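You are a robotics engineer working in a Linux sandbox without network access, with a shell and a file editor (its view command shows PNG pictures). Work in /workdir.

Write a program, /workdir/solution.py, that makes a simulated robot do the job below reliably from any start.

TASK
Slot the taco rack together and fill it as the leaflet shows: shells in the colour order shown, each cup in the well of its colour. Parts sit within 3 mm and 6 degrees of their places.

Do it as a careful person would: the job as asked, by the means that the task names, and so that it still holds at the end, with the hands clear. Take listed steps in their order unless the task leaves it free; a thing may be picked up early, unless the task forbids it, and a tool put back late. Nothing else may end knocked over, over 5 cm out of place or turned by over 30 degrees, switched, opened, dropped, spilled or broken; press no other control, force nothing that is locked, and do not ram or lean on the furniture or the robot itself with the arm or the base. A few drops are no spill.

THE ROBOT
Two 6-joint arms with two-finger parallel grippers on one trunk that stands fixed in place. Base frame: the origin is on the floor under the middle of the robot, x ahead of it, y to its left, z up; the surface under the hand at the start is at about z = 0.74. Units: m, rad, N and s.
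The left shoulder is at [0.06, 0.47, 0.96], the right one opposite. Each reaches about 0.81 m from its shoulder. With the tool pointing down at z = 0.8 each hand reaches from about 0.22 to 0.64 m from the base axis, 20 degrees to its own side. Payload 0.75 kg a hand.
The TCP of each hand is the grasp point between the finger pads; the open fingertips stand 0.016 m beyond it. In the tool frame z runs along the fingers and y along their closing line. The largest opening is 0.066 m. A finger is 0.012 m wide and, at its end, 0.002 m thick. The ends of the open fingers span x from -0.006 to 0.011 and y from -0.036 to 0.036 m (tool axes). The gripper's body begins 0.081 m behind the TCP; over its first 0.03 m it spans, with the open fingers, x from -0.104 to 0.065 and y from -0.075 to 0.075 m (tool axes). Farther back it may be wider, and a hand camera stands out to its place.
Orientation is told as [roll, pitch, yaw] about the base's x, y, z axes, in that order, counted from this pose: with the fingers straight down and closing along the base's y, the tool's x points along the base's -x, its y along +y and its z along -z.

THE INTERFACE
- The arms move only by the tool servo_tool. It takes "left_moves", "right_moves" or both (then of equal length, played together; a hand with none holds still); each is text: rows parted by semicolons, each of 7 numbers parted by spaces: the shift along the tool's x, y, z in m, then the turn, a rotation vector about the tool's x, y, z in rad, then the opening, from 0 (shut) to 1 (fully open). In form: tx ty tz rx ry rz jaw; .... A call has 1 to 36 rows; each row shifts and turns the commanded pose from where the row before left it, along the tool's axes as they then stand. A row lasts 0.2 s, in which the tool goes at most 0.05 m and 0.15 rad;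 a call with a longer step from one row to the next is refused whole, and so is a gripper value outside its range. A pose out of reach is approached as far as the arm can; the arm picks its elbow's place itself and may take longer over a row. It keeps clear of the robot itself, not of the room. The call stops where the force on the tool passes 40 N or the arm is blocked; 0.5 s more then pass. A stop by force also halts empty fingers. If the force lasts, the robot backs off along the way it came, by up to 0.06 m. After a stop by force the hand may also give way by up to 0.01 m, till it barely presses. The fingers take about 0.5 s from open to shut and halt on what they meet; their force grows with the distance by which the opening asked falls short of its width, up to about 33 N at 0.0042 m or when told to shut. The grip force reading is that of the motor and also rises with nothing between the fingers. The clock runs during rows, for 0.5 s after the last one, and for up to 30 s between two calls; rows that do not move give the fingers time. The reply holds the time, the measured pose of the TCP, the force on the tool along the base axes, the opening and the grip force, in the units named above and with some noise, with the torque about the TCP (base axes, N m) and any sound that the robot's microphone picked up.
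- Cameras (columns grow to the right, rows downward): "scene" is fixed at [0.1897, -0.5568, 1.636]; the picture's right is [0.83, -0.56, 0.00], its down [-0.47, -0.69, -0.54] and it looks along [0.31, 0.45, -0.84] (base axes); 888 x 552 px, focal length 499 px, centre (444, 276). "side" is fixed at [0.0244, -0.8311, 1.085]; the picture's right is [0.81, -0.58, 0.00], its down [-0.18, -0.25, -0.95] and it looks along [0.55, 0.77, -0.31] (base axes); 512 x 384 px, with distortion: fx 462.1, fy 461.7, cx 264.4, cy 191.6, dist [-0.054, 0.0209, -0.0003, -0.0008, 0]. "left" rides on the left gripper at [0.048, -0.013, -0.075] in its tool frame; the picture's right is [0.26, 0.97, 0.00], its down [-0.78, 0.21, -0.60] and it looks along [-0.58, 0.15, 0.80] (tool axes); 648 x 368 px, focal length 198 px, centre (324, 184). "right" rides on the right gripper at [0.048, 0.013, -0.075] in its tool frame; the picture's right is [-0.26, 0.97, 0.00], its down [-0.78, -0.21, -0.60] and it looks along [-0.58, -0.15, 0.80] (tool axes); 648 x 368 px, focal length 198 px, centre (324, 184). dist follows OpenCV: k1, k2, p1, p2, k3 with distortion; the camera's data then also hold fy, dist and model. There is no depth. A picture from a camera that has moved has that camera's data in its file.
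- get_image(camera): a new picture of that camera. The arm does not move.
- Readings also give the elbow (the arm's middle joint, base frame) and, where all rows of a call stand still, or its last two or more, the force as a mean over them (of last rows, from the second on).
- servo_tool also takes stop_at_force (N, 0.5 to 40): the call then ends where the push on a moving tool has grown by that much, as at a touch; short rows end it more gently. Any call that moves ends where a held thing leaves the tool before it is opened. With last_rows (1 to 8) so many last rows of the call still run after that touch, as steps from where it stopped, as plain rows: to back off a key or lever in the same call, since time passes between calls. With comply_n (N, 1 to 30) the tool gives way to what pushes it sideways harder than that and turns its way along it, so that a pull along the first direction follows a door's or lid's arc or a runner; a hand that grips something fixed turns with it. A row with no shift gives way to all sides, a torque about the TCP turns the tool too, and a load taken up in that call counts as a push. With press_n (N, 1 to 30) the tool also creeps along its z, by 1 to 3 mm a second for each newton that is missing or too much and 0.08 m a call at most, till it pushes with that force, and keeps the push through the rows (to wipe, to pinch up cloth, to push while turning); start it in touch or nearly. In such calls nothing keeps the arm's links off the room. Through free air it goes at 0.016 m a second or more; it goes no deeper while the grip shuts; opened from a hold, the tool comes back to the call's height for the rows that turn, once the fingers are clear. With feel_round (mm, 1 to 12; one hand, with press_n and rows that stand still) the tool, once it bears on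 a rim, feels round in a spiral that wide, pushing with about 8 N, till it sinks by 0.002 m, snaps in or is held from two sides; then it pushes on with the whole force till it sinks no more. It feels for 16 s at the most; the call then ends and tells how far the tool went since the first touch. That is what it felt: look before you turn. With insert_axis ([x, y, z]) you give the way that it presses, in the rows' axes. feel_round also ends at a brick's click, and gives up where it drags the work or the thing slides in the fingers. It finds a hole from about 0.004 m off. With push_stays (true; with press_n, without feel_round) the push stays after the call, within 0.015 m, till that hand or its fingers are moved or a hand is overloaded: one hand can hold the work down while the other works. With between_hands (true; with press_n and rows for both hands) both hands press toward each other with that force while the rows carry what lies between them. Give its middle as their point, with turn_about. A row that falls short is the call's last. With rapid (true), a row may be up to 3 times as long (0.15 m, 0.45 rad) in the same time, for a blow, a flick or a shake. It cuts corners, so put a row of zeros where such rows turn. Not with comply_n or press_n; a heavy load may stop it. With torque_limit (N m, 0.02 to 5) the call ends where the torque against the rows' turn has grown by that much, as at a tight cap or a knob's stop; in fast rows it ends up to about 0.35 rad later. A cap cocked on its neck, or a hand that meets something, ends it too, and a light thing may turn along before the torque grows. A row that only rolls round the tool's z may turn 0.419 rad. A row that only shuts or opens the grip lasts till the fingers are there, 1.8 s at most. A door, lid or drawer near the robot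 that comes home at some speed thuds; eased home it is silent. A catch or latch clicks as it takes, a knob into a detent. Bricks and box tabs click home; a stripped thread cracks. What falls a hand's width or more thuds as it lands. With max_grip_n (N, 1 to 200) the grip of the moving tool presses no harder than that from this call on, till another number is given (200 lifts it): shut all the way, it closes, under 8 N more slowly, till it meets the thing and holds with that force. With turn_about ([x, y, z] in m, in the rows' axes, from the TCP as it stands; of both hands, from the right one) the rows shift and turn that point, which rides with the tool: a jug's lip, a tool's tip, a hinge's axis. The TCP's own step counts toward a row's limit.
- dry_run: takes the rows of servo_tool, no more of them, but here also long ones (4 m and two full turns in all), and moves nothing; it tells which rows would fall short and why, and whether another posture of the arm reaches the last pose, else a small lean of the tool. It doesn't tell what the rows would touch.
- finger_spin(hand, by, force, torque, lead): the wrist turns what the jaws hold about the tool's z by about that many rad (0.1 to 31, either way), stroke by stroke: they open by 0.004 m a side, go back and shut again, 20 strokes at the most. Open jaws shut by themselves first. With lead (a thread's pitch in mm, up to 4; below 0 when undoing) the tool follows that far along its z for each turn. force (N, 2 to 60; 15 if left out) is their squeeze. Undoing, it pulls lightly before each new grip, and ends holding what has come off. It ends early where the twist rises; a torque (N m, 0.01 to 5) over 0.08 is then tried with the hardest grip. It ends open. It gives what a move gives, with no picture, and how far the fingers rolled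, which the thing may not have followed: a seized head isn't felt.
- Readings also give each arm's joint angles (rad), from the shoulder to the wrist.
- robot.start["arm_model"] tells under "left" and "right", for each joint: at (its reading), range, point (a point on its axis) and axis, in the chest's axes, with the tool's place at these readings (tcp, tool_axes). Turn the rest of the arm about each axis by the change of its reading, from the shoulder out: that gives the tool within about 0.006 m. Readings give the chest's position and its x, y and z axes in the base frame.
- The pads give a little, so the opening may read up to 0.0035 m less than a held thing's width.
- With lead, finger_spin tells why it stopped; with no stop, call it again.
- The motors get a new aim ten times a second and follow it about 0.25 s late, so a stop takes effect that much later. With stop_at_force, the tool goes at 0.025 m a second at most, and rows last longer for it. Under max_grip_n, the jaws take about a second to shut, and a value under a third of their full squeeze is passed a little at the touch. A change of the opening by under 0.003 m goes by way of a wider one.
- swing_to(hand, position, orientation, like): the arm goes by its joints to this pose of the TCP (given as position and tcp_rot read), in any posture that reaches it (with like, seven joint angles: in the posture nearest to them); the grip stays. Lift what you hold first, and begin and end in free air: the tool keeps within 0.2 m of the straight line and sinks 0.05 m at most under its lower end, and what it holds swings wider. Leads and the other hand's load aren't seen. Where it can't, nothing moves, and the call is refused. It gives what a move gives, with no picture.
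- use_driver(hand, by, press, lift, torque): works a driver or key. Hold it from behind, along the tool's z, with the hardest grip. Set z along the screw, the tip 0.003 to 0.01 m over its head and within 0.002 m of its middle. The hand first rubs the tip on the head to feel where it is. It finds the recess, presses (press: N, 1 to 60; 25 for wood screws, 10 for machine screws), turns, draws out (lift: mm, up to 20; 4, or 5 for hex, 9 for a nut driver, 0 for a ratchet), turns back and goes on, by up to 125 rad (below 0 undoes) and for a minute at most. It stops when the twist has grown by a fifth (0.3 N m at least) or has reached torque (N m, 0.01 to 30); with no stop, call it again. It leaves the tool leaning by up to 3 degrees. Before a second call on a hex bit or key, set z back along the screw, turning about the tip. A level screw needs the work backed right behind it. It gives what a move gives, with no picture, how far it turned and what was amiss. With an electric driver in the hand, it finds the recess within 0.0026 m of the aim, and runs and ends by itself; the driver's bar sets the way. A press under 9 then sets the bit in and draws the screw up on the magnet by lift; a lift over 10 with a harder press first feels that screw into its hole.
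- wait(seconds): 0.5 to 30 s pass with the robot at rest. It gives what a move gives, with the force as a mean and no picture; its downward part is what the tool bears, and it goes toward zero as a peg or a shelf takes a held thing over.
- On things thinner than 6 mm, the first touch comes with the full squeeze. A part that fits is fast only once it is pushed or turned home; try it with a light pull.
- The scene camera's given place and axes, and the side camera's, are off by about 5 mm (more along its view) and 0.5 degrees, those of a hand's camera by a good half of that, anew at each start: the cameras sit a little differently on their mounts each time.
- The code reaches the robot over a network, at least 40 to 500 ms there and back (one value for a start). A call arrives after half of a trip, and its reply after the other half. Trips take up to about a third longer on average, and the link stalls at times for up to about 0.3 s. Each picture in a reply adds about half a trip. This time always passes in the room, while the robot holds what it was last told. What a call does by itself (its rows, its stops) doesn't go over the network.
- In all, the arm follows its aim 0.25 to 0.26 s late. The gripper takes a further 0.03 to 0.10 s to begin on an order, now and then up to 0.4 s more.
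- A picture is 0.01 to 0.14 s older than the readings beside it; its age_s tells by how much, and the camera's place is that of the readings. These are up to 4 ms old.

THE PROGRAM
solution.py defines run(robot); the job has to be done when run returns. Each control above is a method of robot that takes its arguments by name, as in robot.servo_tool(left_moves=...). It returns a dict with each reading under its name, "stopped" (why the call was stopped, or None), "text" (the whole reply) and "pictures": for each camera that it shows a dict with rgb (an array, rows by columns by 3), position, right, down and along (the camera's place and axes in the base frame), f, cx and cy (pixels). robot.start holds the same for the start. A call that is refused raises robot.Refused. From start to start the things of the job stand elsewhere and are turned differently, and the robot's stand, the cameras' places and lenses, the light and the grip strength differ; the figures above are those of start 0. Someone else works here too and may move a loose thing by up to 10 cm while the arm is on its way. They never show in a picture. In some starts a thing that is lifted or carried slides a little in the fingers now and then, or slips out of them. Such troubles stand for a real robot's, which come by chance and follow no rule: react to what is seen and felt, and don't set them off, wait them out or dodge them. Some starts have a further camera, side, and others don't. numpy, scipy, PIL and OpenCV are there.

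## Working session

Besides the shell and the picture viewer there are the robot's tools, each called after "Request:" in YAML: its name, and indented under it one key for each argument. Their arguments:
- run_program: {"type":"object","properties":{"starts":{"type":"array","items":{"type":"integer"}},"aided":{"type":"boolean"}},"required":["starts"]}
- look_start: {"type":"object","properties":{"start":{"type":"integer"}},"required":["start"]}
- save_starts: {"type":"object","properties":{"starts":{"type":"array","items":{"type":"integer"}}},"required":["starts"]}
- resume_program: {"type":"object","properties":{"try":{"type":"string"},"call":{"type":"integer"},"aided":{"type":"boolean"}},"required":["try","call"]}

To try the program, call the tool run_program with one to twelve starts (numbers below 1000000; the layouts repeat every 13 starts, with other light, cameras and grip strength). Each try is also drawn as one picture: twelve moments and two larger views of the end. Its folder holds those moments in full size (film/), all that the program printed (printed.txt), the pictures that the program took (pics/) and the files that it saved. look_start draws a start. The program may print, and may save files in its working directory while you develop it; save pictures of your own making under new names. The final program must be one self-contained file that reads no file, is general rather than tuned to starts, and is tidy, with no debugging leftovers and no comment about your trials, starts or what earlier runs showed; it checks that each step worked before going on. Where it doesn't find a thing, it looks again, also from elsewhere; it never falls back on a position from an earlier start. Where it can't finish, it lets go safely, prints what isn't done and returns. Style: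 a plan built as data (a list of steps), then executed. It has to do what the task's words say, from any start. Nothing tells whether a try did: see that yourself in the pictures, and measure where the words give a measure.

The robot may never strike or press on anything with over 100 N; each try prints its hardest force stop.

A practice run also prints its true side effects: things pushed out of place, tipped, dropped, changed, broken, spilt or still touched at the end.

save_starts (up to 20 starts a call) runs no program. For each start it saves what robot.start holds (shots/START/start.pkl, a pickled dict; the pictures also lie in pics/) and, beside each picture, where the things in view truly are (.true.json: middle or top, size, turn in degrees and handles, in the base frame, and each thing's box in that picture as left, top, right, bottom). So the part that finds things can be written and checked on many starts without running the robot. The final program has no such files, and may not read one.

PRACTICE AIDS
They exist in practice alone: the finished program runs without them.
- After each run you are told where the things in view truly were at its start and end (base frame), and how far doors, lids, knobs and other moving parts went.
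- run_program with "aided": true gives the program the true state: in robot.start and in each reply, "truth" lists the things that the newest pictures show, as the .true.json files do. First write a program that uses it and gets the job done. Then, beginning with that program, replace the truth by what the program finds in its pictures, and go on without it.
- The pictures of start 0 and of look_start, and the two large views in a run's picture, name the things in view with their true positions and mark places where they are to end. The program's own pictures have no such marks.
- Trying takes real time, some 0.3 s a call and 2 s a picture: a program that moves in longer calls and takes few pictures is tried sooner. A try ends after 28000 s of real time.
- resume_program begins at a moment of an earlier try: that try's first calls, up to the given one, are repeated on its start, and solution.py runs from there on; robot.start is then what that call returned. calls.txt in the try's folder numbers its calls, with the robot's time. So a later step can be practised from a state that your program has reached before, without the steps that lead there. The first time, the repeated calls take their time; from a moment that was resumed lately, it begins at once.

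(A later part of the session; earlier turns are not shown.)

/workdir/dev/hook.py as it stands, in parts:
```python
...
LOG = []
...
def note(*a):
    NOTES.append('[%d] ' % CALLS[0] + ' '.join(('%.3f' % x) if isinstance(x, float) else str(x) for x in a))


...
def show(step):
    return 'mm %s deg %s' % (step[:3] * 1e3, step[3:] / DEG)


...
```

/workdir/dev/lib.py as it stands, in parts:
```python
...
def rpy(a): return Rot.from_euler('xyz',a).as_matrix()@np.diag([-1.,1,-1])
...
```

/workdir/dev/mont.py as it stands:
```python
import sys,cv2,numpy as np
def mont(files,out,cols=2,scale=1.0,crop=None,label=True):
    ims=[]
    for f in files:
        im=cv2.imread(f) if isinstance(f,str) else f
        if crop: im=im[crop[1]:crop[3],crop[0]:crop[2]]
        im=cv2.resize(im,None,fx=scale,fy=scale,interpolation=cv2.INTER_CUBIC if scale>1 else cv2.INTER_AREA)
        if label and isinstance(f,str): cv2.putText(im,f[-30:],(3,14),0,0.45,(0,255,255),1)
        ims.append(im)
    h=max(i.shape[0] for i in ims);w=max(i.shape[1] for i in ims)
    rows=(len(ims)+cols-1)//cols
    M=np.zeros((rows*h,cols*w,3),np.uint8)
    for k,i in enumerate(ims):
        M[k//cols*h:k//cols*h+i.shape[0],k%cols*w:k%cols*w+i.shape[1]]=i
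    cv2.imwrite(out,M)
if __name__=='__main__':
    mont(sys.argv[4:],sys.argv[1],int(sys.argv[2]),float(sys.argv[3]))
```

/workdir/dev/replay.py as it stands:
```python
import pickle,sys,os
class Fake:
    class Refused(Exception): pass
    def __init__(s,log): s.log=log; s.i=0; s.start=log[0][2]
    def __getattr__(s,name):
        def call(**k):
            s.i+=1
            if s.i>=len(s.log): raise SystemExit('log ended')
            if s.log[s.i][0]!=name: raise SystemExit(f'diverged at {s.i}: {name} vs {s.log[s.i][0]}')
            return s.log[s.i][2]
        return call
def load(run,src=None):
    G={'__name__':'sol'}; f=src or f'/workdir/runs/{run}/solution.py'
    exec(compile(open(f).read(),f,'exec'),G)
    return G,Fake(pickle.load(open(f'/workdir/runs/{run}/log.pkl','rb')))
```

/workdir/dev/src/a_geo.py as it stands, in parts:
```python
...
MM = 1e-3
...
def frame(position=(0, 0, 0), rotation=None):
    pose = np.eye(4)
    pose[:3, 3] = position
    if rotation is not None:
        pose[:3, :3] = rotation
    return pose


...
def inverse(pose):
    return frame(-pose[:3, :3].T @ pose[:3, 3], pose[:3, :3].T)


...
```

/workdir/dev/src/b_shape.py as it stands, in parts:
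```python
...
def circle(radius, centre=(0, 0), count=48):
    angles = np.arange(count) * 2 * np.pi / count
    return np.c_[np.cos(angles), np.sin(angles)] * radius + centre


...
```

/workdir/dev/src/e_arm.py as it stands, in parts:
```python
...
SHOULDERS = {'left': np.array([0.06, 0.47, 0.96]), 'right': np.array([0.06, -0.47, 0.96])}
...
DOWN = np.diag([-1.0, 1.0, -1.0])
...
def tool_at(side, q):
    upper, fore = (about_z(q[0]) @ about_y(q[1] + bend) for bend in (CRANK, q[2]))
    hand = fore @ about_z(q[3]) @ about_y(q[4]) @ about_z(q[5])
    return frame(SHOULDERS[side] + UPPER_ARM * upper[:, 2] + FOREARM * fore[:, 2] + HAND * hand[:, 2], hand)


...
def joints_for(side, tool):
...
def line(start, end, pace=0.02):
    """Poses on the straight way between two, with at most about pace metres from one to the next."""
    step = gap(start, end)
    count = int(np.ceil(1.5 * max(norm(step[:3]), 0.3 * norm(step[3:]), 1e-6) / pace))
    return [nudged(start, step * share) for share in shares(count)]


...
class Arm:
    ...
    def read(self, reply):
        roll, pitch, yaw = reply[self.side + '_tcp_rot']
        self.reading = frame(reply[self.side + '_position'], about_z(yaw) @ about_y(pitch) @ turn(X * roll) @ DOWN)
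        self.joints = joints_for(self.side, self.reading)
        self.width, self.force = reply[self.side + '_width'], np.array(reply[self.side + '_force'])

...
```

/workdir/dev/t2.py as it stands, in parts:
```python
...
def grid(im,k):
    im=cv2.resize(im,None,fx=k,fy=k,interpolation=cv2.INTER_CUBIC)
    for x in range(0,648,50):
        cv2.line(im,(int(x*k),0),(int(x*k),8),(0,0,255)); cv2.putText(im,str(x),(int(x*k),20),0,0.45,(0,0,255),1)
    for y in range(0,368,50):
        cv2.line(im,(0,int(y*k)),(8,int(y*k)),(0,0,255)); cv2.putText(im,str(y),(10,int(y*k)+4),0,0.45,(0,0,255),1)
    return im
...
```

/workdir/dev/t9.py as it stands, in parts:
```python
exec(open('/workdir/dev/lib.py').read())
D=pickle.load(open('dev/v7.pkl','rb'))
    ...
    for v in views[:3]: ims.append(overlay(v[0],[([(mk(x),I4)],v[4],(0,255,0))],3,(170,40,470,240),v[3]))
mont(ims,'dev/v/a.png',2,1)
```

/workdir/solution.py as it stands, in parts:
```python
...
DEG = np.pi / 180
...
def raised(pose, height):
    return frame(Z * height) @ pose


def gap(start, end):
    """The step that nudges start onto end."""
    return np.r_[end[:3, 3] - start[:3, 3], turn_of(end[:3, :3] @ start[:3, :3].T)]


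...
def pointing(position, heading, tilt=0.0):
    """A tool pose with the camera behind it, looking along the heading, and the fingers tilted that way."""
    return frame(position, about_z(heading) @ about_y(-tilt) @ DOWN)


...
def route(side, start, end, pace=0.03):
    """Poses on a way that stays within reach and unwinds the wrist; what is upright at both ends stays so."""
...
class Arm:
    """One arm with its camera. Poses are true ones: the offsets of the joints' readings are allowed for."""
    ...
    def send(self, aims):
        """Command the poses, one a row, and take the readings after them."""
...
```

View /workdir/start0/pics/000_scene.png

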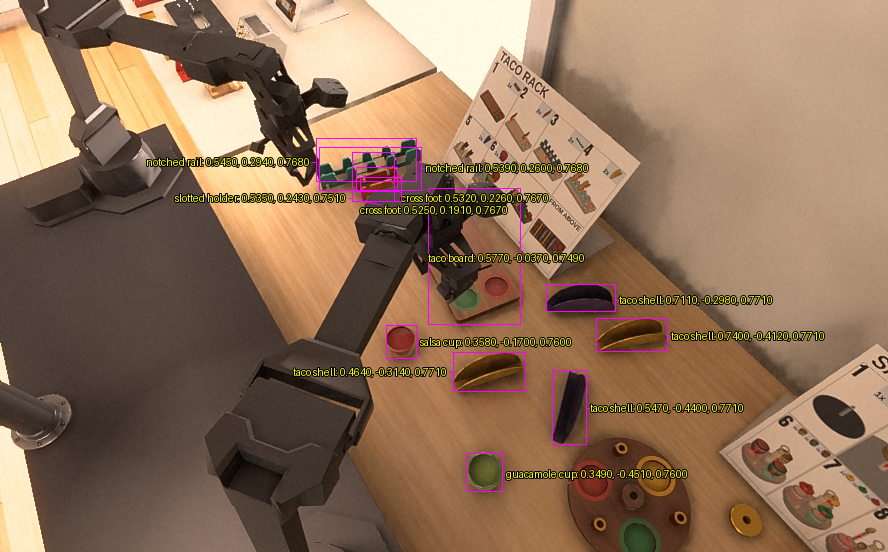

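```bash
cd /workdir; ls runs/007_start7 runs/007_start7/film; ls runs/007_start7/pics | head -80 | tr '\n' ' '; cat runs/007_start7/notes.txt | cut -c1-220 | head -150
```

```text
runs/007_start7:
calls.txt
film
film.png
log.pkl
notes.txt
pics
printed.txt
solution.py

runs/007_start7/film:
00_0s.png
01_22s.png
02_45s.png
03_69s.png
04_94s.png
05_121s.png
06_162s.png
07_203s.png
08_258s.png
09_328s.png
10_408s.png
11_496s.png
000_left.json 000_left.png 000_right.json 000_right.png 000_scene.json 000_scene.png 000_side.json 000_side.png 004_scene.json 004_scene.png 008_left.json 008_left.png 010_left.json 010_left.png 013_left.json 013_left.png 016_left.json 016_left.png 019_left.json 019_left.png 022_left.json 022_left.png 025_left.json 025_left.png 031_right.json 031_right.png 033_right.json 033_right.png 036_right.json 036_right.png 038_right.json 038_right.png 042_right.json 042_right.png 045_right.json 045_right.png 048_right.json 048_right.png 055_left.json 055_left.png 062_left.json 062_left.png 072_left.json 072_left.png 077_right.json 077_right.png 083_left.json 083_left.png 090_left.json 090_left.png 105_left.json 105_left.png 114_left.json 114_left.png 120_left.json 120_left.png 126_left.json 126_left.png 129_left.json 129_left.png 136_left.json 136_left.png 140_left.json 140_left.png 146_left.json 146_left.png 159_left.json 159_left.png 168_left.json 168_left.png 173_left.json 173_left.png 179_left.json 179_left.png 181_left.json 181_left.png 186_left.json 186_left.png 190_right.json 190_right.png [8] mount 0.933 mm [-1.41 -0.27  0.77] deg [-0.16  0.19  0.24]
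[9] view err mm [-0.57  0.57 -0.56] deg [ 0.32  0.05 -0.4 ] [ -3.44   5.23  -3.59  13.26   1.29 -11.42] [1.3  7.38 5.   5.03 5.15 4.31]
[10] view 1.000 316
[11] view err mm [ 1.77  0.6  -1.29] deg [ 0.49 -0.84  0.18] [-1.88  2.12 -2.59  6.66 -1.16 -4.82] [1.   5.96 4.55 2.03 4.03 7.31]
[12] view 0.991 454
[13] view err mm [-0.85 -1.64  0.24] deg [ 0.16 -0.08 -0.36] [ 0.56  0.92  0.47  2.81 -3.01 -2.39] [2.11 5.42 5.94 3.78 4.88 8.41]
[14] view 0.996 260
[15] view err mm [ 0.89 -1.2  -2.03] deg [-0.18  0.15  0.11] [ 0.74 -3.73  2.19  9.41 -2.43 -8.99] [2.19 3.67 6.72 1.67 4.61 5.41]
[16] view 1.000 357
[17] view err mm [1.42 0.96 5.13] deg [-0.3  -0.24  0.19] [ -0.86   2.18   2.08  10.86  -4.35 -11.19] [2.92 6.36 6.77 2.33 3.74 6.41]
[18] view 0.988 251
[24] mount 0.865 mm [-3.03 -0.53  3.21] deg [ 0.16 -0.03  0.05]
[25] view err mm [-1.03 -1.36 -1.96] deg [-0.51  0.17 -0.27] [ 0.34  3.32 -2.47  4.63 -2.2  -1.57] [2.86 6.51 6.26 1.67 7.43 1.17]
[26] view 0.961 246
[27] view err mm [ 0.35 -0.02 -1.49] deg [-0.25  0.37 -0.04] [ 1.05 -0.41  1.39  4.24 -6.39 -2.58] [2.54 4.81 4.51 1.67 5.52 1.17]
[28] view 0.992 380
[29] view err mm [ 0.75  0.01 -4.46] deg [-0.49 -0.19 -0.  ] [ 0.77 -6.74  2.33  9.59 -6.47 -6.31] [2.41 3.67 4.93 1.67 5.55 1.17]
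[30] view 0.961 346
[31] view err mm [-0.66  0.04  3.37] deg [0.42 0.18 0.15] [ 1.72 -1.73  1.56  2.99 -3.8   0.29] [1.97 5.94 4.58 4.67 4.34 4.17]
[32] view 0.946 210
[33] view err mm [-1.86 -0.4  -0.27] deg [ 0.    0.2  -0.13] [ 0.73  0.24 -2.25  1.69 -2.71 -0.89] [2.42 6.84 6.31 4.07 4.84 4.7 ]
[34] view 0.974 339
[35] offsets [ 11.93  -8.61  11.01 -26.8   39.07  80.63] [ -3.6  -13.09  14.67  34.56  13.68  47.68] [0.89 0.77 1.23 0.45 0.76 0.58 0.62 0.91 2.55 0.9 ] mm [-7.29  1.9   0.  ] deg [0.   0.   0.48]
[39]   loc sup 0.787 70 mm [-7.2   3.57  0.13] deg [-0.14  0.    0.77]
[44] at grip mm [ 0.15 -0.4  -1.58] deg [ 0.26 -0.07  0.04]
[45]   loc sup 0.667 72 mm [ 0.54 -0.15  0.15] deg [ 0.26  0.07 -0.  ]
[49] at grip mm [ 0.28 -0.68  0.49] deg [-0.18 -0.   -0.08]
[50] shut 0.004 mm [ 0.28 -0.58  0.59] deg [-0.18 -0.   -0.08]
[53]   hand lifted 0.391 34 mm [2.12 3.02 7.69] deg [ 5.25  4.25 -1.06]
[55] face-on 0
[60]   hand  0.110 9 mm [-3.7  -2.01 -0.79] deg [-4.66 -2.4   1.54]
[60]   loc sup 0.996 244 mm [0.23 0.4  0.86] deg [ 0.04 -0.17  0.18]
[61]   settle mm [-1.22  1.66 15.71] deg [ 0.03  0.15 -0.1 ] dq [-3.14 -0.14 -0.78 -1.38 -1.47 -4.19] [ 0.9  -4.71  4.84 -1.11 -5.8   2.77] [ 2.97 10.66  6.12  3.36  2.05  4.96]
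[62]   settle mm [ 0.09  1.45 15.87] deg [ 0.05 -0.07  0.08] dq [-2.33 -0.81  1.08 -0.46  1.18 -0.8 ] [-0.38 -4.71  5.43 -1.36 -5.15  2.33] [ 3.55 10.66  5.85  3.47  1.83  5.16]
[63]   settle mm [-0.02  1.45 15.35] deg [ 0.18 -0.11  0.2 ] dq [-1.53 -0.33 -1.82 -2.67  5.07  3.2 ] [-1.23 -4.89  4.43 -1.36 -2.37  4.09] [ 3.93 10.74  5.39  3.47  3.1   4.36]
[64]   settle mm [-0.93  1.21 15.72] deg [-0.04  0.12 -0.62] dq [ -2.79  -0.64   0.2    0.41  -2.19 -13.76] [-2.76 -4.89  4.53 -1.14 -3.57 -2.51] [ 4.63 10.74  5.35  3.37  2.55  1.36]
[65]   settle mm [-1.01  1.31 15.7 ] deg [0.16 0.17 0.14] dq [-1.34 -0.19 -0.72 -4.09 -1.01  3.01] [-3.5  -4.89  4.53 -1.14 -4.12 -0.86] [ 4.97 10.74  5.35  3.37  2.81  1.17]
[66]   hand  0.506 40 mm [ 1.95 -0.74 -6.93] deg [-0.78 -2.82  0.93]
[66]   loc sup 0.874 250 mm [-0.06 -0.29 -0.02] deg [ 0.07  0.02 -0.1 ]
[67]   settle mm [-0.08 -3.33 16.07] deg [ 0.01  0.23 -0.37] dq [ 6.85  0.6  -1.04 -1.46 -3.41  1.04] [ 0.27 -4.56  3.96 -1.94 -6.   -0.29] [ 3.26 10.89  5.61  3.01  1.95  1.17]
[68]   settle mm [ 1.17  1.74 16.64] deg [ 0.04 -0.4   0.16] dq [-3.14  1.04  0.57  1.66  5.22 -1.  ] [-1.46 -4.56  4.27 -1.03 -3.13 -0.84] [ 2.47 10.89  5.47  2.59  1.83  1.17]
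[69]   settle mm [-1.33  0.04 15.67] deg [ 0.    0.29 -0.08] dq [-0.02 -0.26 -0.85 -1.71 -3.65 -0.73] [-1.47 -4.71  4.27 -1.97 -5.13 -1.24] [ 2.48 10.82  5.47  2.17  1.83  1.35]
[70]   settle mm [ 1.27  0.14 15.98] deg [ 0.02 -0.23 -0.19] dq [ 0.21 -0.99  1.95  0.89  3.05 -3.4 ] [-1.47 -4.71  5.34 -1.48 -3.46 -3.11] [ 2.48 10.82  4.98  1.94  1.83  2.2 ]
[71]   settle mm [-0.03  0.27 15.52] deg [0.09 0.02 0.38] dq [ 0.23 -1.02  0.18 -1.61  0.89  7.65] [-1.47 -5.27  5.45 -2.37 -2.97  1.1 ] [ 2.48 11.08  5.02  1.67  2.06  1.17]
[72] down 12.000 mm [-0.44 -0.89 11.38] deg [-0.22  0.1  -0.18] [ 0.1 -0.8  0.1]
[73] down 9.000 mm [-0.13 -0.03  9.64] deg [0.03 0.01 0.06] [ 2.1 -1.8 -0.1]
[74] down 6.000 mm [0.81 0.02 9.3 ] deg [-0.07 -0.29  0.07] [ 1.9 -3.3  3.5]
[75] down 3.000 mm [1.49 0.52 9.06] deg [ 0.22 -0.39 -0.15] [-2.2  3.5  3.2]
[76] down 0.000 mm [1.82 0.77 8.56] deg [ 0.23 -0.38  0.07] [-2.5  7.1  6.7]
[77] down -3.000 mm [1.48 1.49 4.77] deg [ 0.25 -0.36  0.6 ] [-0.8  1.   9.9]
[78] down -6.000 mm [1.51 1.69 4.67] deg [ 0.25 -0.36  0.6 ] [-3.1  7.6 10.8]
[79]   hand pressed 0.797 63 mm [ 1.11 -0.86 -3.29] deg [-1.36 -2.35  0.2 ]
[80] wiggle 0 1 mm [2.03 1.61 4.87] deg [ 0.07 -0.49  0.6 ] [-0.2  1.   5.2]
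[81] wiggle 0 -1 mm [1.89 1.52 4.66] deg [ 0.19 -0.48  0.49] [ 1.3 -1.6  9.3]
[82] wiggle 1.500 0 mm [1.78 1.7  4.51] deg [ 0.06 -0.26  0.59] [-1.6  1.7  8.4]
[83] wiggle -1.500 0 mm [1.71 1.42 4.43] deg [ 0.14 -0.66  0.5 ] [-0.5 -0.5  3.4]
[84] wiggle 0 2 mm [1.31 1.44 4.34] deg [-0.07 -0.16  0.47] [-2.1  3.   6.5]
[85] wiggle 0 -2 mm [1.78 1.47 2.88] deg [ 0.25 -0.35  0.72] [ 1.4 -3.   4.4]
[86] wiggle 0 0 mm [2.37 1.43 1.67] deg [ 0.26 -0.47  0.61] [-0.5  1.6  2.4]
[87]   hand end 0.800 64 mm [-0.4  -0.55 -2.54] deg [-0.77  0.31  0.24]
[92]   loc sup 0.928 402 mm [ 0.03 -0.62 -0.23] deg [-0.    0.04 -0.03]
[92]   loc sup 0.861 68 mm [-0.37 -0.31  0.88] deg [-0.83  0.93 -0.26]
[92] [('taco board', [0.43, 0.017, 0.749], 6.0, 0), ('cross foot', [0.433, 0.231, 0.767], -77.0, 0), ('notched rail', [0.417, 0.299, 0.768], 13.0, 0), ('cross foot', [0.282, 0.001, 0.772], -174.0, 0), ('notched rail', [0
[97]   loc sup 0.675 54 mm [ 0.4   4.02 -0.17] deg [0.03 0.05 0.69]
[99] at grip mm [ 0.22 -0.36  0.08] deg [-0.03  0.27 -0.17]
[100]   loc sup 0.579 62 mm [1.18 0.21 0.23] deg [-0.61 -0.03  0.55]
[102] at grip mm [-0.47  0.13 -0.17] deg [-0.1  -0.05  0.19]
[103] shut 0.004 mm [-0.45 -0.27 -0.19] deg [-0.19  0.05 -0.07]
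[106]   hand lifted 0.786 77 mm [-8.96  0.34  0.68] deg [0.51 0.69 0.12]
[109]   hand  0.786 77 mm [-0.39  0.1  -0.45] deg [ 0.09 -1.68 -0.05]
[109]   loc sup 0.934 352 mm [-0.5  -1.29  0.89] deg [-0.01  0.07  0.14]
[110]   settle mm [-1.28  0.78 16.16] deg [0.04 0.17 0.1 ] dq [-1.41  1.47 -1.18 -4.37 -0.68  3.12] [ 0.99 -6.5   4.39  6.95 -6.71 -1.18] [ 2.94 10.29  6.15  7.22  2.95  5.  ]
[111]   settle mm [ 0.04  0.11 16.22] deg [0.14 0.13 0.17] dq [ 1.64  1.36 -0.99 -5.81  2.97  6.71] [ 1.89 -5.75  3.85  3.75 -6.71  2.51] [ 2.53 10.62  6.4   8.67  2.95  6.68]
[112]   settle mm [ 0.69  1.   15.98] deg [ 0.02 -0.14 -0.04] dq [-1.   -3.79  6.59  1.89 -1.99 -1.89] [ 1.34 -7.84  7.47  4.79 -7.81  1.47] [2.28 9.68 4.76 8.2  2.45 6.21]
[113]   settle mm [-0.4   0.91 15.3 ] deg [ 0.04  0.21 -0.25] dq [-1.07 -4.85  8.61 -5.41 -6.87  0.46] [  0.75 -10.5   12.21   1.82 -11.59   1.73] [ 2.55 10.89  6.91  6.84  4.17  6.09]
[114]   settle mm [-1.   -1.1  12.02] deg [-0.3   0.26  0.28] dq [ 0.66 -4.56 -3.76 -0.4   3.92  4.59] [  1.11 -13.01  10.14   1.6   -9.43   1.73] [ 2.38 12.03  5.97  6.94  3.19  6.09]
[115]   hand  0.816 80 mm [-0.13 -0.05 -0.  ] deg [-0.08  0.06  0.04]
[115]   loc sup 1.000 322 mm [ 0.1   0.36 -0.21] deg [ 0.03 -0.02  0.02]
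[116]   settle mm [ 1.11 -0.08 15.75] deg [-0.09  0.01 -0.02] dq [ 1.19 -4.26  7.69 -1.66 -3.64  4.18] [  1.77 -15.36  14.37   0.69 -11.44   4.03] [ 2.68 13.09  4.04  7.36  2.28  7.14]
[117]   settle mm [-1.69  0.08 12.48] deg [-0.11  0.23  0.1 ] dq [-1.45 -3.98 -3.39 -0.23  3.15 -1.35] [  0.97 -17.55  12.51   0.56  -9.7    3.29] [ 2.32 14.09  3.2   7.42  1.83  6.8 ]
[118]   settle mm [-0.43 -0.21 13.9 ] deg [-0.23 -0.02  0.  ] dq [-1.38 -4.16  0.48  4.86 -0.58 -3.7 ] [  0.21 -19.84  12.77   0.56 -10.02   1.25] [ 2.67 15.13  3.08  7.42  1.83  7.73]
[119] down 12.000 mm [ 1.13 -0.49 13.82] deg [ 0.15 -0.09  0.04] [ 2. -2. -1.]
[120] down 9.000 mm [ 0.07 -0.21 11.29] deg [-0.18 -0.12  0.22] [ 2.9 -1.9 -0.7]
[121] down 6.000 mm [0.31 0.24 7.77] deg [ 0.16 -0.23  0.11] [-0.3  0.6 -0.3]
[122] down 3.000 mm [0.52 0.31 5.27] deg [ 0.26 -0.35  0.13] [ 3.9 -3.  -0.8]
[123] down 0.000 mm [0.8  0.52 5.08] deg [ 0.3  -0.29 -0.01] [ 1.1 -1.4  0.4]
[124] down -3.000 mm [1.62 0.58 2.68] deg [ 0.22 -0.4   0.22] [ 0.3 -0.5  1.9]
[125] down -6.000 mm [2.37 1.53 2.38] deg [ 0.33 -0.7   0.17] [0.7 0.8 3.3]
[126]   hand pressed 0.838 83 mm [-0.84 -0.49 -0.65] deg [-0.85  1.05 -0.12]
[127] wiggle 0 1 mm [1.81 1.45 3.39] deg [ 0.31 -0.41 -0.07] [ 1.7 -2.8  1.2]
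[128] wiggle 0 -1 mm [1.94 0.37 2.49] deg [ 0.33 -0.7   0.12] [ 1.4 -1.8  2. ]
[129] wiggle 1.500 0 mm [2.26 1.34 3.05] deg [ 0.4  -0.27  0.05] [-4.6  4.1  0. ]
[130] wiggle -1.500 0 mm [1.83 0.86 2.48] deg [ 0.43 -0.76  0.13] [ 4.4 -3.9  2.5]
[131] wiggle 0 2 mm [1.88 1.37 2.7 ] deg [ 0.11 -0.23  0.14] [-4.1  1.8  0.7]
[132] wiggle 0 -2 mm [1.21 0.46 2.45] deg [ 0.65 -0.57 -0.05] [ 2.5 -2.9 -0.8]
[133] wiggle 0 0 mm [1.99 0.44 3.49] deg [ 0.32 -0.53 -0.01] [ 2.4 -0.5  0.3]
[134]   hand end 0.780 78 mm [1.15 0.66 1.49] deg [ 1.07 -2.02 -0.19]
[139]   loc sup 0.930 343 mm [ 0.39 -1.08 -0.3 ] deg [ 0.05  0.02 -0.09]
[139]   loc sup 0.836 61 mm [0.25 0.02 1.56] deg [-0.33  0.73  0.29]
[139] [('taco board', [0.431, 0.016, 0.749], 6.0, 0), ('cross foot', [0.507, 0.025, 0.772], -174.0, 0), ('notched rail', [0.417, 0.3, 0.768], 13.0, 0), ('cross foot', [0.283, 0.0, 0.772], -174.0, 0), ('notched rail', [0.
[144]   loc sup 0.794 85 mm [-7.23  4.32 -0.24] deg [0.51 0.03 0.81]
[145] at grip mm [-0.66 -0.25 -0.55] deg [-0.14  0.3   0.07]
[146]   loc sup 0.779 116 mm [-1.45 -0.27  0.22] deg [-0.28 -0.15  0.  ]
[147] at grip mm [-0.25 -0.08 -0.39] deg [-0.2  -0.07  0.01]
[148] shut 0.004 mm [-0.85 -0.06 -0.18] deg [-0.08  0.24  0.09]
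[151]   hand lifted 0.475 48 mm [-0.26  1.51  1.75] deg [ 3.23 -0.32 -0.09]
[153] face-on 2
[155] face-on 2
[157] face-on 2
[162]   hand  0.475 47 mm [ 2.01 -0.15  0.45] deg [-0.38 -1.13 -0.47]
[162]   loc sup 1.000 125 mm [ 0.53  1.47 -0.63] deg [-0.08 -0.04 -0.12]
[163]   settle mm [-0.46 -0.03 34.23] deg [ 0.28  0.06 -0.27] dq [ 0.96 -6.59  3.42 -0.07 -0.56 -4.18] [-0.76 -9.81  8.6   5.28 -6.92 -3.15] [ 1.9   8.76  9.81 10.46  3.99  1.65]
[164]   settle mm [ 0.13  2.35 32.06] deg [ 0.6   0.09 -0.15] dq [-0.85 -6.74 -3.57 -2.2   0.83 -2.74] [ -1.22 -13.52   6.64   5.28  -6.92  -4.65] [ 1.69 10.44  8.92 10.46  3.99  2.33]
[165]   settle mm [ 1.18 -1.72 37.27] deg [-0.19 -0.05  0.07] dq [-0.77 -5.56 11.33  0.79 -2.28 -0.58] [ -1.65 -16.57  12.87   5.71  -8.17  -4.97] [ 1.88 11.83  6.09 10.26  3.43  2.48]
[166]   settle mm [ 0.28  1.02 35.22] deg [ 0.28  0.   -0.16] dq [-0.46 -2.64 -0.96 -1.37 -0.17 -3.  ] [ -1.9  -18.02  12.34   4.96  -8.27  -4.97] [ 2.   12.49  5.85  9.92  3.47  2.48]
[167]   settle mm [ 0.71 -1.45 36.97] deg [-0.35 -0.02  0.3 ] dq [-0.51 -2.84  5.05  0.81  2.2   5.49] [ -1.9  -19.59  15.11   5.41  -8.27  -1.95] [ 2.   13.2   4.58  9.72  3.47  1.17]
[168]   hand  0.586 58 mm [ 1.82 -0.13  0.28] deg [-0.24 -2.37 -0.45]
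[168]   loc sup 0.992 125 mm [ 0.53 -0.09 -0.02] deg [-0.01 -0.03 -0.  ]
[169]   settle mm [-0.33 -1.03 40.53] deg [-0.23  0.02 -0.11] dq [ 0.58  4.84  2.85  2.61 -3.44 -3.02] [ -1.58 -16.93  16.68   6.84 -10.16  -3.61] [ 2.14 14.41  3.87  9.06  2.61  1.17]
[170]   settle mm [-0.04  0.01 38.05] deg [-0.09 -0.21 -0.06] dq [ 1.34  4.22 -5.32 -3.57  3.56  2.31] [ -1.58 -14.61  13.75   4.88  -8.2   -2.34] [ 2.14 15.47  2.67  8.17  1.83  1.17]
[171] down 33.000 mm [-0.59  0.23 33.19] deg [ 0.04  0.03 -0.11] [-1.7  4.  -1.3]
[172] down 30.000 mm [ 1.12  0.47 29.41] deg [ 0.31 -0.35 -0.21] [0.4 0.7 0. ]
[173] down 27.000 mm [-1.55  0.34 26.35] deg [ 0.24  0.27 -0.09] [-0.8  2.7 -0.3]
[174] down 24.000 mm [ 0.76  0.82 24.13] deg [ 0.3  -0.3  -0.36] [-0.2 -0.8 -0.4]
[175] down 21.000 mm [ 0.19 -0.58 19.94] deg [-0.01  0.06 -0.15] [ 2.3 -2.9 -0.3]
[176] down 18.000 mm [ 0.32  1.17 15.2 ] deg [ 0.57 -0.29 -0.48] [ 2.7 -2.9 -0.4]
[177] down 15.000 mm [-0.16  0.06 14.87] deg [ 0.06 -0.01  0.  ] [ 0.3  1.5 -1.6]
[178] down 12.000 mm [ 1.43 -0.   13.46] deg [ 0.03 -0.25 -0.12] [ 1.1 -1.2  0.8]
[179] down 9.000 mm [ 0.91  0.67 12.07] deg [ 0.07 -0.13 -0.21] [-2.1  3.8  0.3]
[180] down 6.000 mm [0.21 0.12 7.1 ] deg [ 0.05 -0.02 -0.37] [ 1.3 -1.2  0.2]
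[181] down 3.000 mm [0.73 0.39 3.61] deg [ 0.18 -0.24 -0.56] [-1.7  3.1 -1.2]
[182] down 0.000 mm [ 1.35 -0.87  3.69] deg [-0.09 -0.27 -0.58] [-0.8  0.2  0.4]
[183] down -3.000 mm [ 0.94 -0.59  1.92] deg [ 0.17 -0.13 -0.56] [-1.8  4.1  2.2]
[184] down -6.000 mm [ 1.37 -0.99  1.61] deg [ 0.23 -0.71 -0.84] [-1.7  2.8  6.2]
[185]   hand pressed 0.474 46 mm [ 0.51  0.14 -0.24] deg [ 0.51 -1.92 -0.27]
[186]   hand end 0.474 46 mm [ 0.43  0.2  -0.31] deg [ 0.62 -1.79 -0.3 ]
[191]   loc sup 0.975 235 mm [ 0.16 -0.35 -0.1 ] deg [-0.04 -0.05 -0.03]
[191]   loc sup 0.777 122 mm [ 0.99 -1.15 -0.13] deg [-1.73  0.56  0.18]
[191] [('taco board', [0.431, 0.016, 0.749], 6.0, 0), ('cross foot', [0.508, 0.024, 0.772], -174.0, 0), ('notched rail', [0.417, 0.3, 0.768], 13.0, 0), ('cross foot', [0.283, 0.0, 0.772], -174.0, 0), ('notched rail', [0.
[196]   loc sup 0.798 91 mm [-7.94  4.69 -0.32] deg [0.52 0.04 0.83]
[201] at grip mm [-1.04  0.29 -0.62] deg [ 0.33  0.18 -0.14]
[202]   loc sup 0.804 123 mm [-0.74 -0.05  0.06] deg [-0.18 -0.08  0.07]
[206] at grip mm [0.5  0.09 0.57] deg [-0.14 -0.32  0.53]
[207] shut 0.004 mm [-0.49 -0.2   0.26] deg [ 0.05  0.1  -0.04]
[210]   hand lifted 0.490 48 mm [0.99 1.41 0.96] deg [ 2.66 -1.42 -0.46]
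[213]   hand  0.515 51 mm [ 0.87 -0.03  0.81] deg [-0.04 -1.13 -0.02]
[213]   loc sup 0.991 110 mm [-0.41  0.32  0.37] deg [-0.03  0.04  0.07]
[214]   settle mm [ 1.49  3.31 36.19] deg [0.46 0.19 0.23] dq [-4.92 -0.22 -1.62  1.16 -6.19 -3.4 ] [ 1.54 -4.22  2.68  2.05 -6.64  2.47] [3.03 9.17 7.66 5.92 5.3  6.78]
[215]   settle mm [ 0.88 -1.73 37.89] deg [-0.36 -0.27 -0.11] dq [ 0.59  0.72  0.65 -3.06  6.15  1.88] [ 1.87 -4.22  3.04  0.37 -3.26  3.51] [2.89 9.17 7.5  5.15 3.76 6.31]
[216]   settle mm [-0.8  -0.46 36.84] deg [-0.02  0.07 -0.1 ] dq [ 1.3  -0.11 -0.11  1.57  0.35 -1.16] [ 1.87 -4.28  3.04  1.23 -3.07  2.87] [2.89 9.15 7.5  4.76 3.84 6.02]
```

```bash
cd /workdir; cat dev/t10.py; python - <<'E'
import pickle,numpy as np
for i in range(0,33,2):
    d=pickle.load(open(f'shots/{i}/start.pkl','rb'))
    print(i,d['left_position'],d['left_tcp_rot'],d['right_position'],d['right_tcp_rot'])
print(d.keys())
E
cat runs/007_start7/calls.txt | head -20 | cut -c1-200
```

```text
import sys; sys.path.insert(0,'dev')
from replay import *
import numpy as np
runs=sys.argv[1:]
out={}
for run in runs:
    G,rb=load(run); V=[]; send=G['Arm'].send
    def sd(self,aims):
        q0=self.joints.copy(); learn=sys._getframe(1).f_locals.get('learn',False); send(self,aims)
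        V.append(dict(i=rb.i,side=self.side,q0=q0,aims=np.array([G['joints_for'](self.side,a) for a in aims]),q=self.joints.copy(),learn=learn,t=rb.log[rb.i][2]['clock'],F=self.force))
    G['Arm'].send=sd
    try: G['main'](G['Spy'](rb))
    except SystemExit as e: print(e)
    out[run]=V
pickle.dump(out,open('dev/moves.pkl','wb'))
0 [0.3351, 0.11, 1.0092] [0.014, 0.011, -0.002] [0.4063, -0.2253, 1.0132] [-0.009, 0.015, 0.004]
2 [0.3563, 0.679, 1.027] [-0.017, 0.023, 0.004] [0.348, -0.2307, 1.0589] [-0.011, 0.011, 0.002]
4 [0.3819, 0.1681, 0.9738] [0.011, 0.012, -0.004] [0.4067, -0.2605, 1.0441] [-0.009, 0.014, 0.003]
6 [0.3507, 0.227, 1.033] [0.009, 0.01, -0.004] [0.2855, -0.0406, 1.0556] [-0.014, 0.007, 0.005]
8 [0.3402, 0.0931, 1.0424] [0.012, 0.011, -0.004] [0.3851, -0.2222, 1.0195] [-0.009, 0.014, 0.003]
10 [0.3335, 0.1163, 1.0465] [0.014, 0.008, -0.003] [0.3204, -0.1475, 1.0242] [-0.013, 0.01, 0.003]
12 [0.3287, 0.1296, 1.0324] [0.012, 0.009, -0.003] [0.3658, -0.1999, 1.0373] [-0.005, 0.012, 0.005]
14 [0.285, 0.044, 1.0658] [0.016, 0.009, -0.004] [0.421, -0.3236, 1.0381] [-0.005, 0.014, 0.002]
16 [0.3333, 0.1159, 1.0431] [0.014, 0.011, -0.004] [0.3741, -0.1845, 1.0147] [-0.011, 0.01, 0.003]
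18 [0.3419, 0.0834, 0.9801] [0.012, 0.012, -0.005] [0.4532, -0.2699, 0.9784] [-0.009, 0.014, 0.003]
20 [0.2771, 0.0806, 1.0486] [0.014, 0.007, -0.004] [0.3775, -0.1763, 0.9861] [-0.012, 0.012, 0.005]
22 [0.3289, 0.1288, 0.9914] [0.011, 0.005, -0.003] [0.384, -0.1612, 0.9863] [-0.012, 0.011, 0.007]
24 [0.4071, 0.2164, 1.0027] [0.009, 0.014, -0.002] [0.3398, -0.093, 1.0292] [-0.012, 0.011, 0.004]
26 [0.2816, 0.0636, 1.0725] [0.016, 0.009, -0.004] [0.3636, -0.2031, 0.9771] [-0.009, 0.014, 0.004]
28 [0.3553, 0.6783, 0.9779] [-0.016, 0.023, 0.002] [0.3522, -0.2243, 1.0352] [-0.009, 0.011, 0.0]
30 [0.3241, 0.1411, 1.0152] [0.011, 0.009, -0.002] [0.4194, -0.2565, 0.977] [-0.009, 0.012, 0.005]
32 [0.4333, 0.2908, 1.0275] [0.007, 0.014, -0.004] [0.2842, -0.051, 1.0558] [-0.012, 0.007, 0.005]
dict_keys(['stopped', 'text', 'clock', 'left_position', 'left_tcp_rot', 'left_force', 'left_ft_torque', 'left_width', 'left_finger_force', 'left_joint angles', 'left_elbow', 'right_position', 'right_tcp_rot', 'right_force', 'right_ft_torque', 'right_width', 'right_finger_force', 'right_joint angles', 'right_elbow', 'chest position', 'chest axes', 'pictures', 'arm_model'])
1 4.9 s servo_tool
2 9.1 s servo_tool
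3 9.4 s get_image
4 13.8 s servo_tool
5 15.4 s servo_tool
6 15.7 s get_image
7 17.5 s servo_tool
8 17.8 s get_image
9 21.9 s servo_tool
10 22.2 s get_image
11 27.1 s servo_tool
12 27.4 s get_image
13 33.6 s servo_tool
14 33.8 s get_image
15 39.5 s servo_tool
16 39.8 s get_image
17 44.8 s servo_tool
18 45.1 s get_image
19 51.1 s servo_tool
20 55.3 s servo_tool
```

```bash
cd /workdir; cat > dev/t11.py <<'E'
exec(open('/workdir/dev/lib.py').read())
import matplotlib; matplotlib.use('Agg'); import matplotlib.pyplot as plt
D=pickle.load(open('dev/moves.pkl','rb'))
fig,ax=plt.subplots(4,6,figsize=(20,13)); row=0
for run,V in D.items():
    st=pickle.load(open(f'runs/{run}/log.pkl','rb'))[0][2]
    for side in('left','right'):
        r0=frame(st[side+'_position'],rpy(st[side+'_tcp_rot']))
        W=[v for v in V if v['side']==side and v['learn']]
        def lags(dp):
            Ee=frame(r0[:3,3]+dp*MM,DOWN)@inverse(r0)
            out=[]
            for v in W:
                A=np.array([joints_for(side,Ee@tool_at(side,a)) for a in v['aims'][-2:]])
                out.append((A[0]-v['q'],np.sign(v['aims'][-2]-v['aims'][-1]).round()*(abs(v['aims'][-2]-v['aims'][-1])>1e-4),v['q'],v['q']-v['q0']))
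            return np.array(out)
        L=lags(np.array([0,0,4.]))
        for j in range(6):
            for s,c in((1,'r'),(-1,'b')):
                m=L[:,1,j]==s; reach=np.array([np.hypot(*(tool_at(side,q)[:2,3]-SHOULDERS[side][:2])) for q in L[:,2]])
                ax[row,j].scatter(reach[m],L[m,0,j]*1e3,c=c,s=8+30*(abs(L[m,3,j])>0.02))
            ax[row,j].set_title(f'{run} {side} j{j}'); ax[row,j].grid()
        row+=1
plt.tight_layout(); plt.savefig('dev/v/a.png',dpi=70)
E
python dev/t11.py
```

```text
Traceback (most recent call last):
  File "/workdir/dev/t11.py", line 2, in <module>
    import matplotlib; matplotlib.use('Agg'); import matplotlib.pyplot as plt
    ^^^^^^^^^^^^^^^^^
ModuleNotFoundError: No module named 'matplotlib'
```

View /workdir/dev/v/a.png

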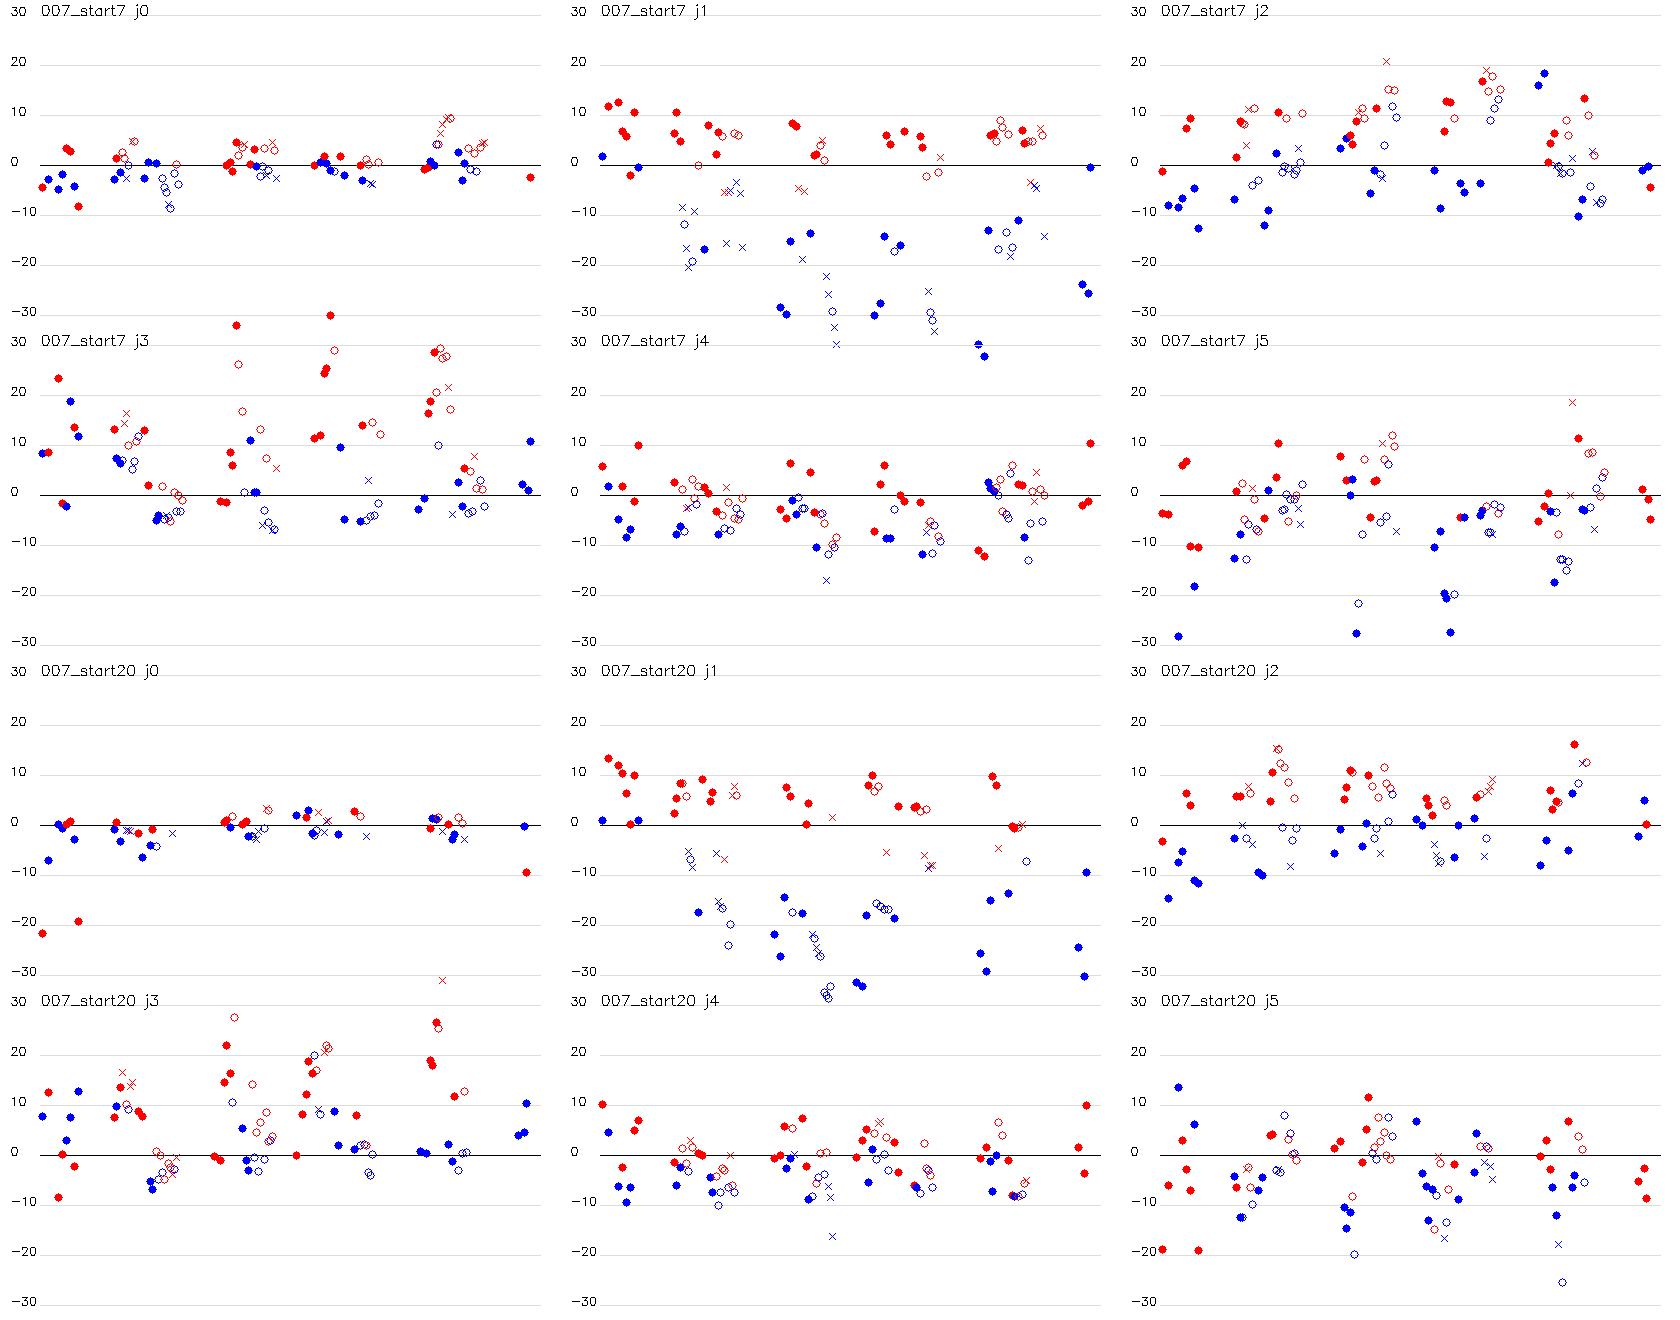

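```bash
cd /workdir; cat >> dev/lib.py <<'E'
def scat(series,title='',size=(420,300),xr=None,yr=None):
    """series: list of (x,y,bgr,radius)"""
    im=np.full((size[1],size[0],3),255,np.uint8)
    xs=np.concatenate([np.ravel(s[0]) for s in series]); ys=np.concatenate([np.ravel(s[1]) for s in series])
    xr=xr or (xs.min(),xs.max()+1e-9); yr=yr or (ys.min(),ys.max()+1e-9)
    P=lambda x,y:(int(40+(x-xr[0])/(xr[1]-xr[0])*(size[0]-50)),int(size[1]-20-(y-yr[0])/(yr[1]-yr[0])*(size[1]-40)))
    for y in np.linspace(*yr,7): cv2.line(im,P(xr[0],y),P(xr[1],y),(215,215,215)); cv2.putText(im,'%.3g'%y,(0,P(0,y)[1]),0,.35,(0,0,0))
    for x in np.linspace(*xr,5): cv2.putText(im,'%.3g'%x,(P(x,0)[0]-12,size[1]-4),0,.35,(0,0,0))
    for x,y,c,r in series:
        for a,b in zip(np.ravel(x),np.ravel(y)): cv2.circle(im,P(a,b),abs(r),c,-1 if r>0 else 1,cv2.LINE_AA)
    cv2.putText(im,title,(45,12),0,.45,(0,0,0)); return im
E
cat > dev/t11.py <<'E'
exec(open('/workdir/dev/lib.py').read())
D=pickle.load(open('dev/moves.pkl','rb'))
ims=[]
for run,V in D.items():
    st=pickle.load(open(f'runs/{run}/log.pkl','rb'))[0][2]
    for side in('left',):
        r0=frame(st[side+'_position'],rpy(st[side+'_tcp_rot']))
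        W=[v for v in V if v['side']==side and v['learn']]
        def lags(dp):
            Ee=frame(r0[:3,3]+dp*MM,DOWN)@inverse(r0)
            out=[]
            for v in W:
                A=np.array([joints_for(side,Ee@tool_at(side,a)) for a in v['aims'][-2:]])
                out.append((A[0]-v['q'],np.sign(v['aims'][-2]-v['aims'][-1]).round()*(abs(v['aims'][-2]-v['aims'][-1])>1e-4),v['q'],v['q']-v['q0']))
            return np.array(out)
        L=lags(np.array([0,0,4.]))
        reach=np.array([np.hypot(*(tool_at(side,q)[:2,3]-SHOULDERS[side][:2])) for q in L[:,2]])
        for j in range(6):
            S=[]
            for s,c in((1,(0,0,255)),(-1,(255,0,0))):
                for big in(0,1):
                    m=(L[:,1,j]==s)&((abs(L[:,3,j])>0.02)==big); S.append((reach[m],L[m,0,j]*1e3,c,3 if big else -3))
            ims.append(scat(S,f'{run} j{j}',yr=(-45,45) if j==1 else (-30,30)))
mont(ims,'dev/v/a.png',3,1)
E
python dev/t11.py
```

```text
(no output)
```

View /workdir/dev/v/a.png

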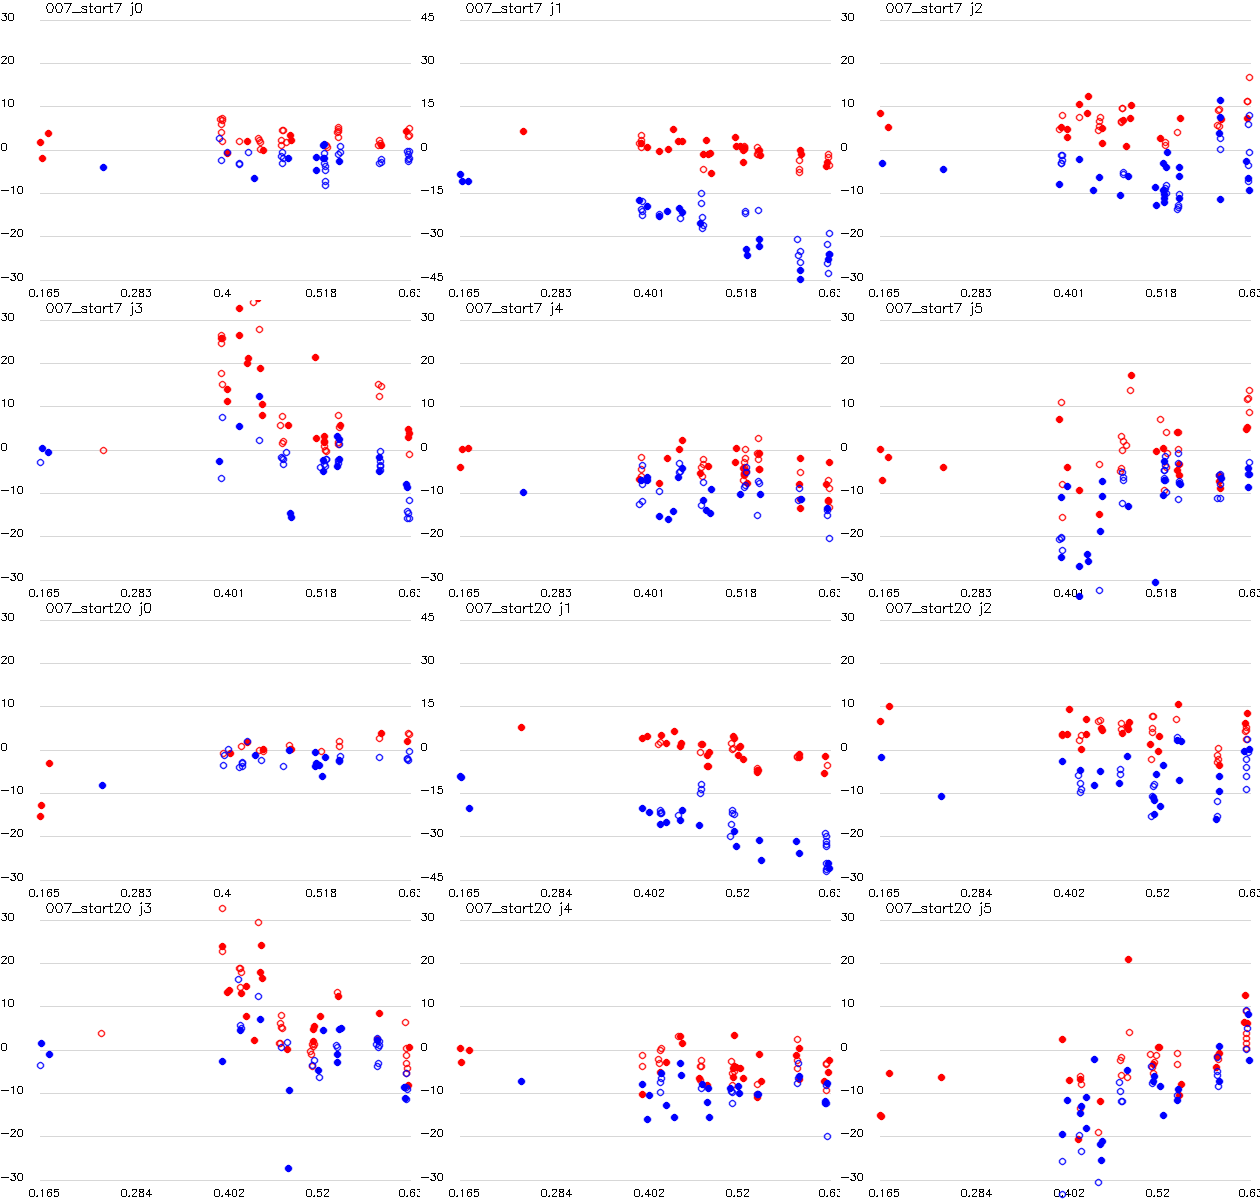

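```bash
cd /workdir; cat > dev/e2.py <<'E'

def main(robot):
    L = Arm(robot, 'left')
    L.aim = frame(L.reading[:3, 3] + Z * 0.004, DOWN)
    rng = np.random.default_rng(0)
    P = pointing((0.36, 0.10, 0.90), 0, 20 * DEG)
    L.send(route('left', L.aim, P)); q = joints_for('left', P)
    def go(tag, *ds):
        L.send([tool_at('left', q + np.array(d) * 1e-3) for d in ds])
        note(tag, np.round(ds[-1], 1), (L.joints - q) * 1e3, show(gap(P, L.reading)))
    for i in range(3):
        L.read(robot.wait(seconds=1.0)); note('wait', (L.joints - q) * 1e3)
    one = np.ones(6); k = np.array([1, 3, 2, 1, 1, 1])
    for a in list(range(0, 12, 2)) + list(range(12, -12, -2)) + list(range(-12, 3, 2)): go('all', one * a * k)
    for j in (4, 0):
        for a in list(range(0, 10, 2)) + list(range(10, -10, -2)) + list(range(-10, 3, 2)): go('j%d' % j, np.eye(6)[j] * a)
    back = -np.array([8, 38, 20, 12, 12, 12])
    for i in range(5): go('cycle', back, back, back * .6, back * .3, back * .1, one * 0)
    for i in range(8):
        d = rng.uniform(-3, 3, 6); go('rand', back + d, back + d, back * .6 + d, back * .3 + d, back * .1 + d, d)
    for i in range(5): go('fast', back, back, one * 0)
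    for i in range(3): go('zero', one * 0, one * 0)
    # vertical steps with no lead
    for i in range(14):
        T = raised(P, -0.003 * i); L.send([T]); note('down', (L.joints - joints_for('left', T)) * 1e3, show(gap(T, L.reading)))
    r = robot.swing_to(hand='left', position=[0.3, 0.3, 0.95], orientation=[0, 0, 0], like=list(LOG[-1][2]['left_joint angles']))
    L.read(r); note(r['text'][:600]); L.aim = frame((0.3, 0.3, 0.95), DOWN)
    L.send(route('left', L.aim, P))
    for i in range(3): go('cycle', back, back, back * .6, back * .3, back * .1, one * 0)
E
cat dev/src/*.py dev/hook.py dev/e2.py > solution.py
```

```text
(no output)
```

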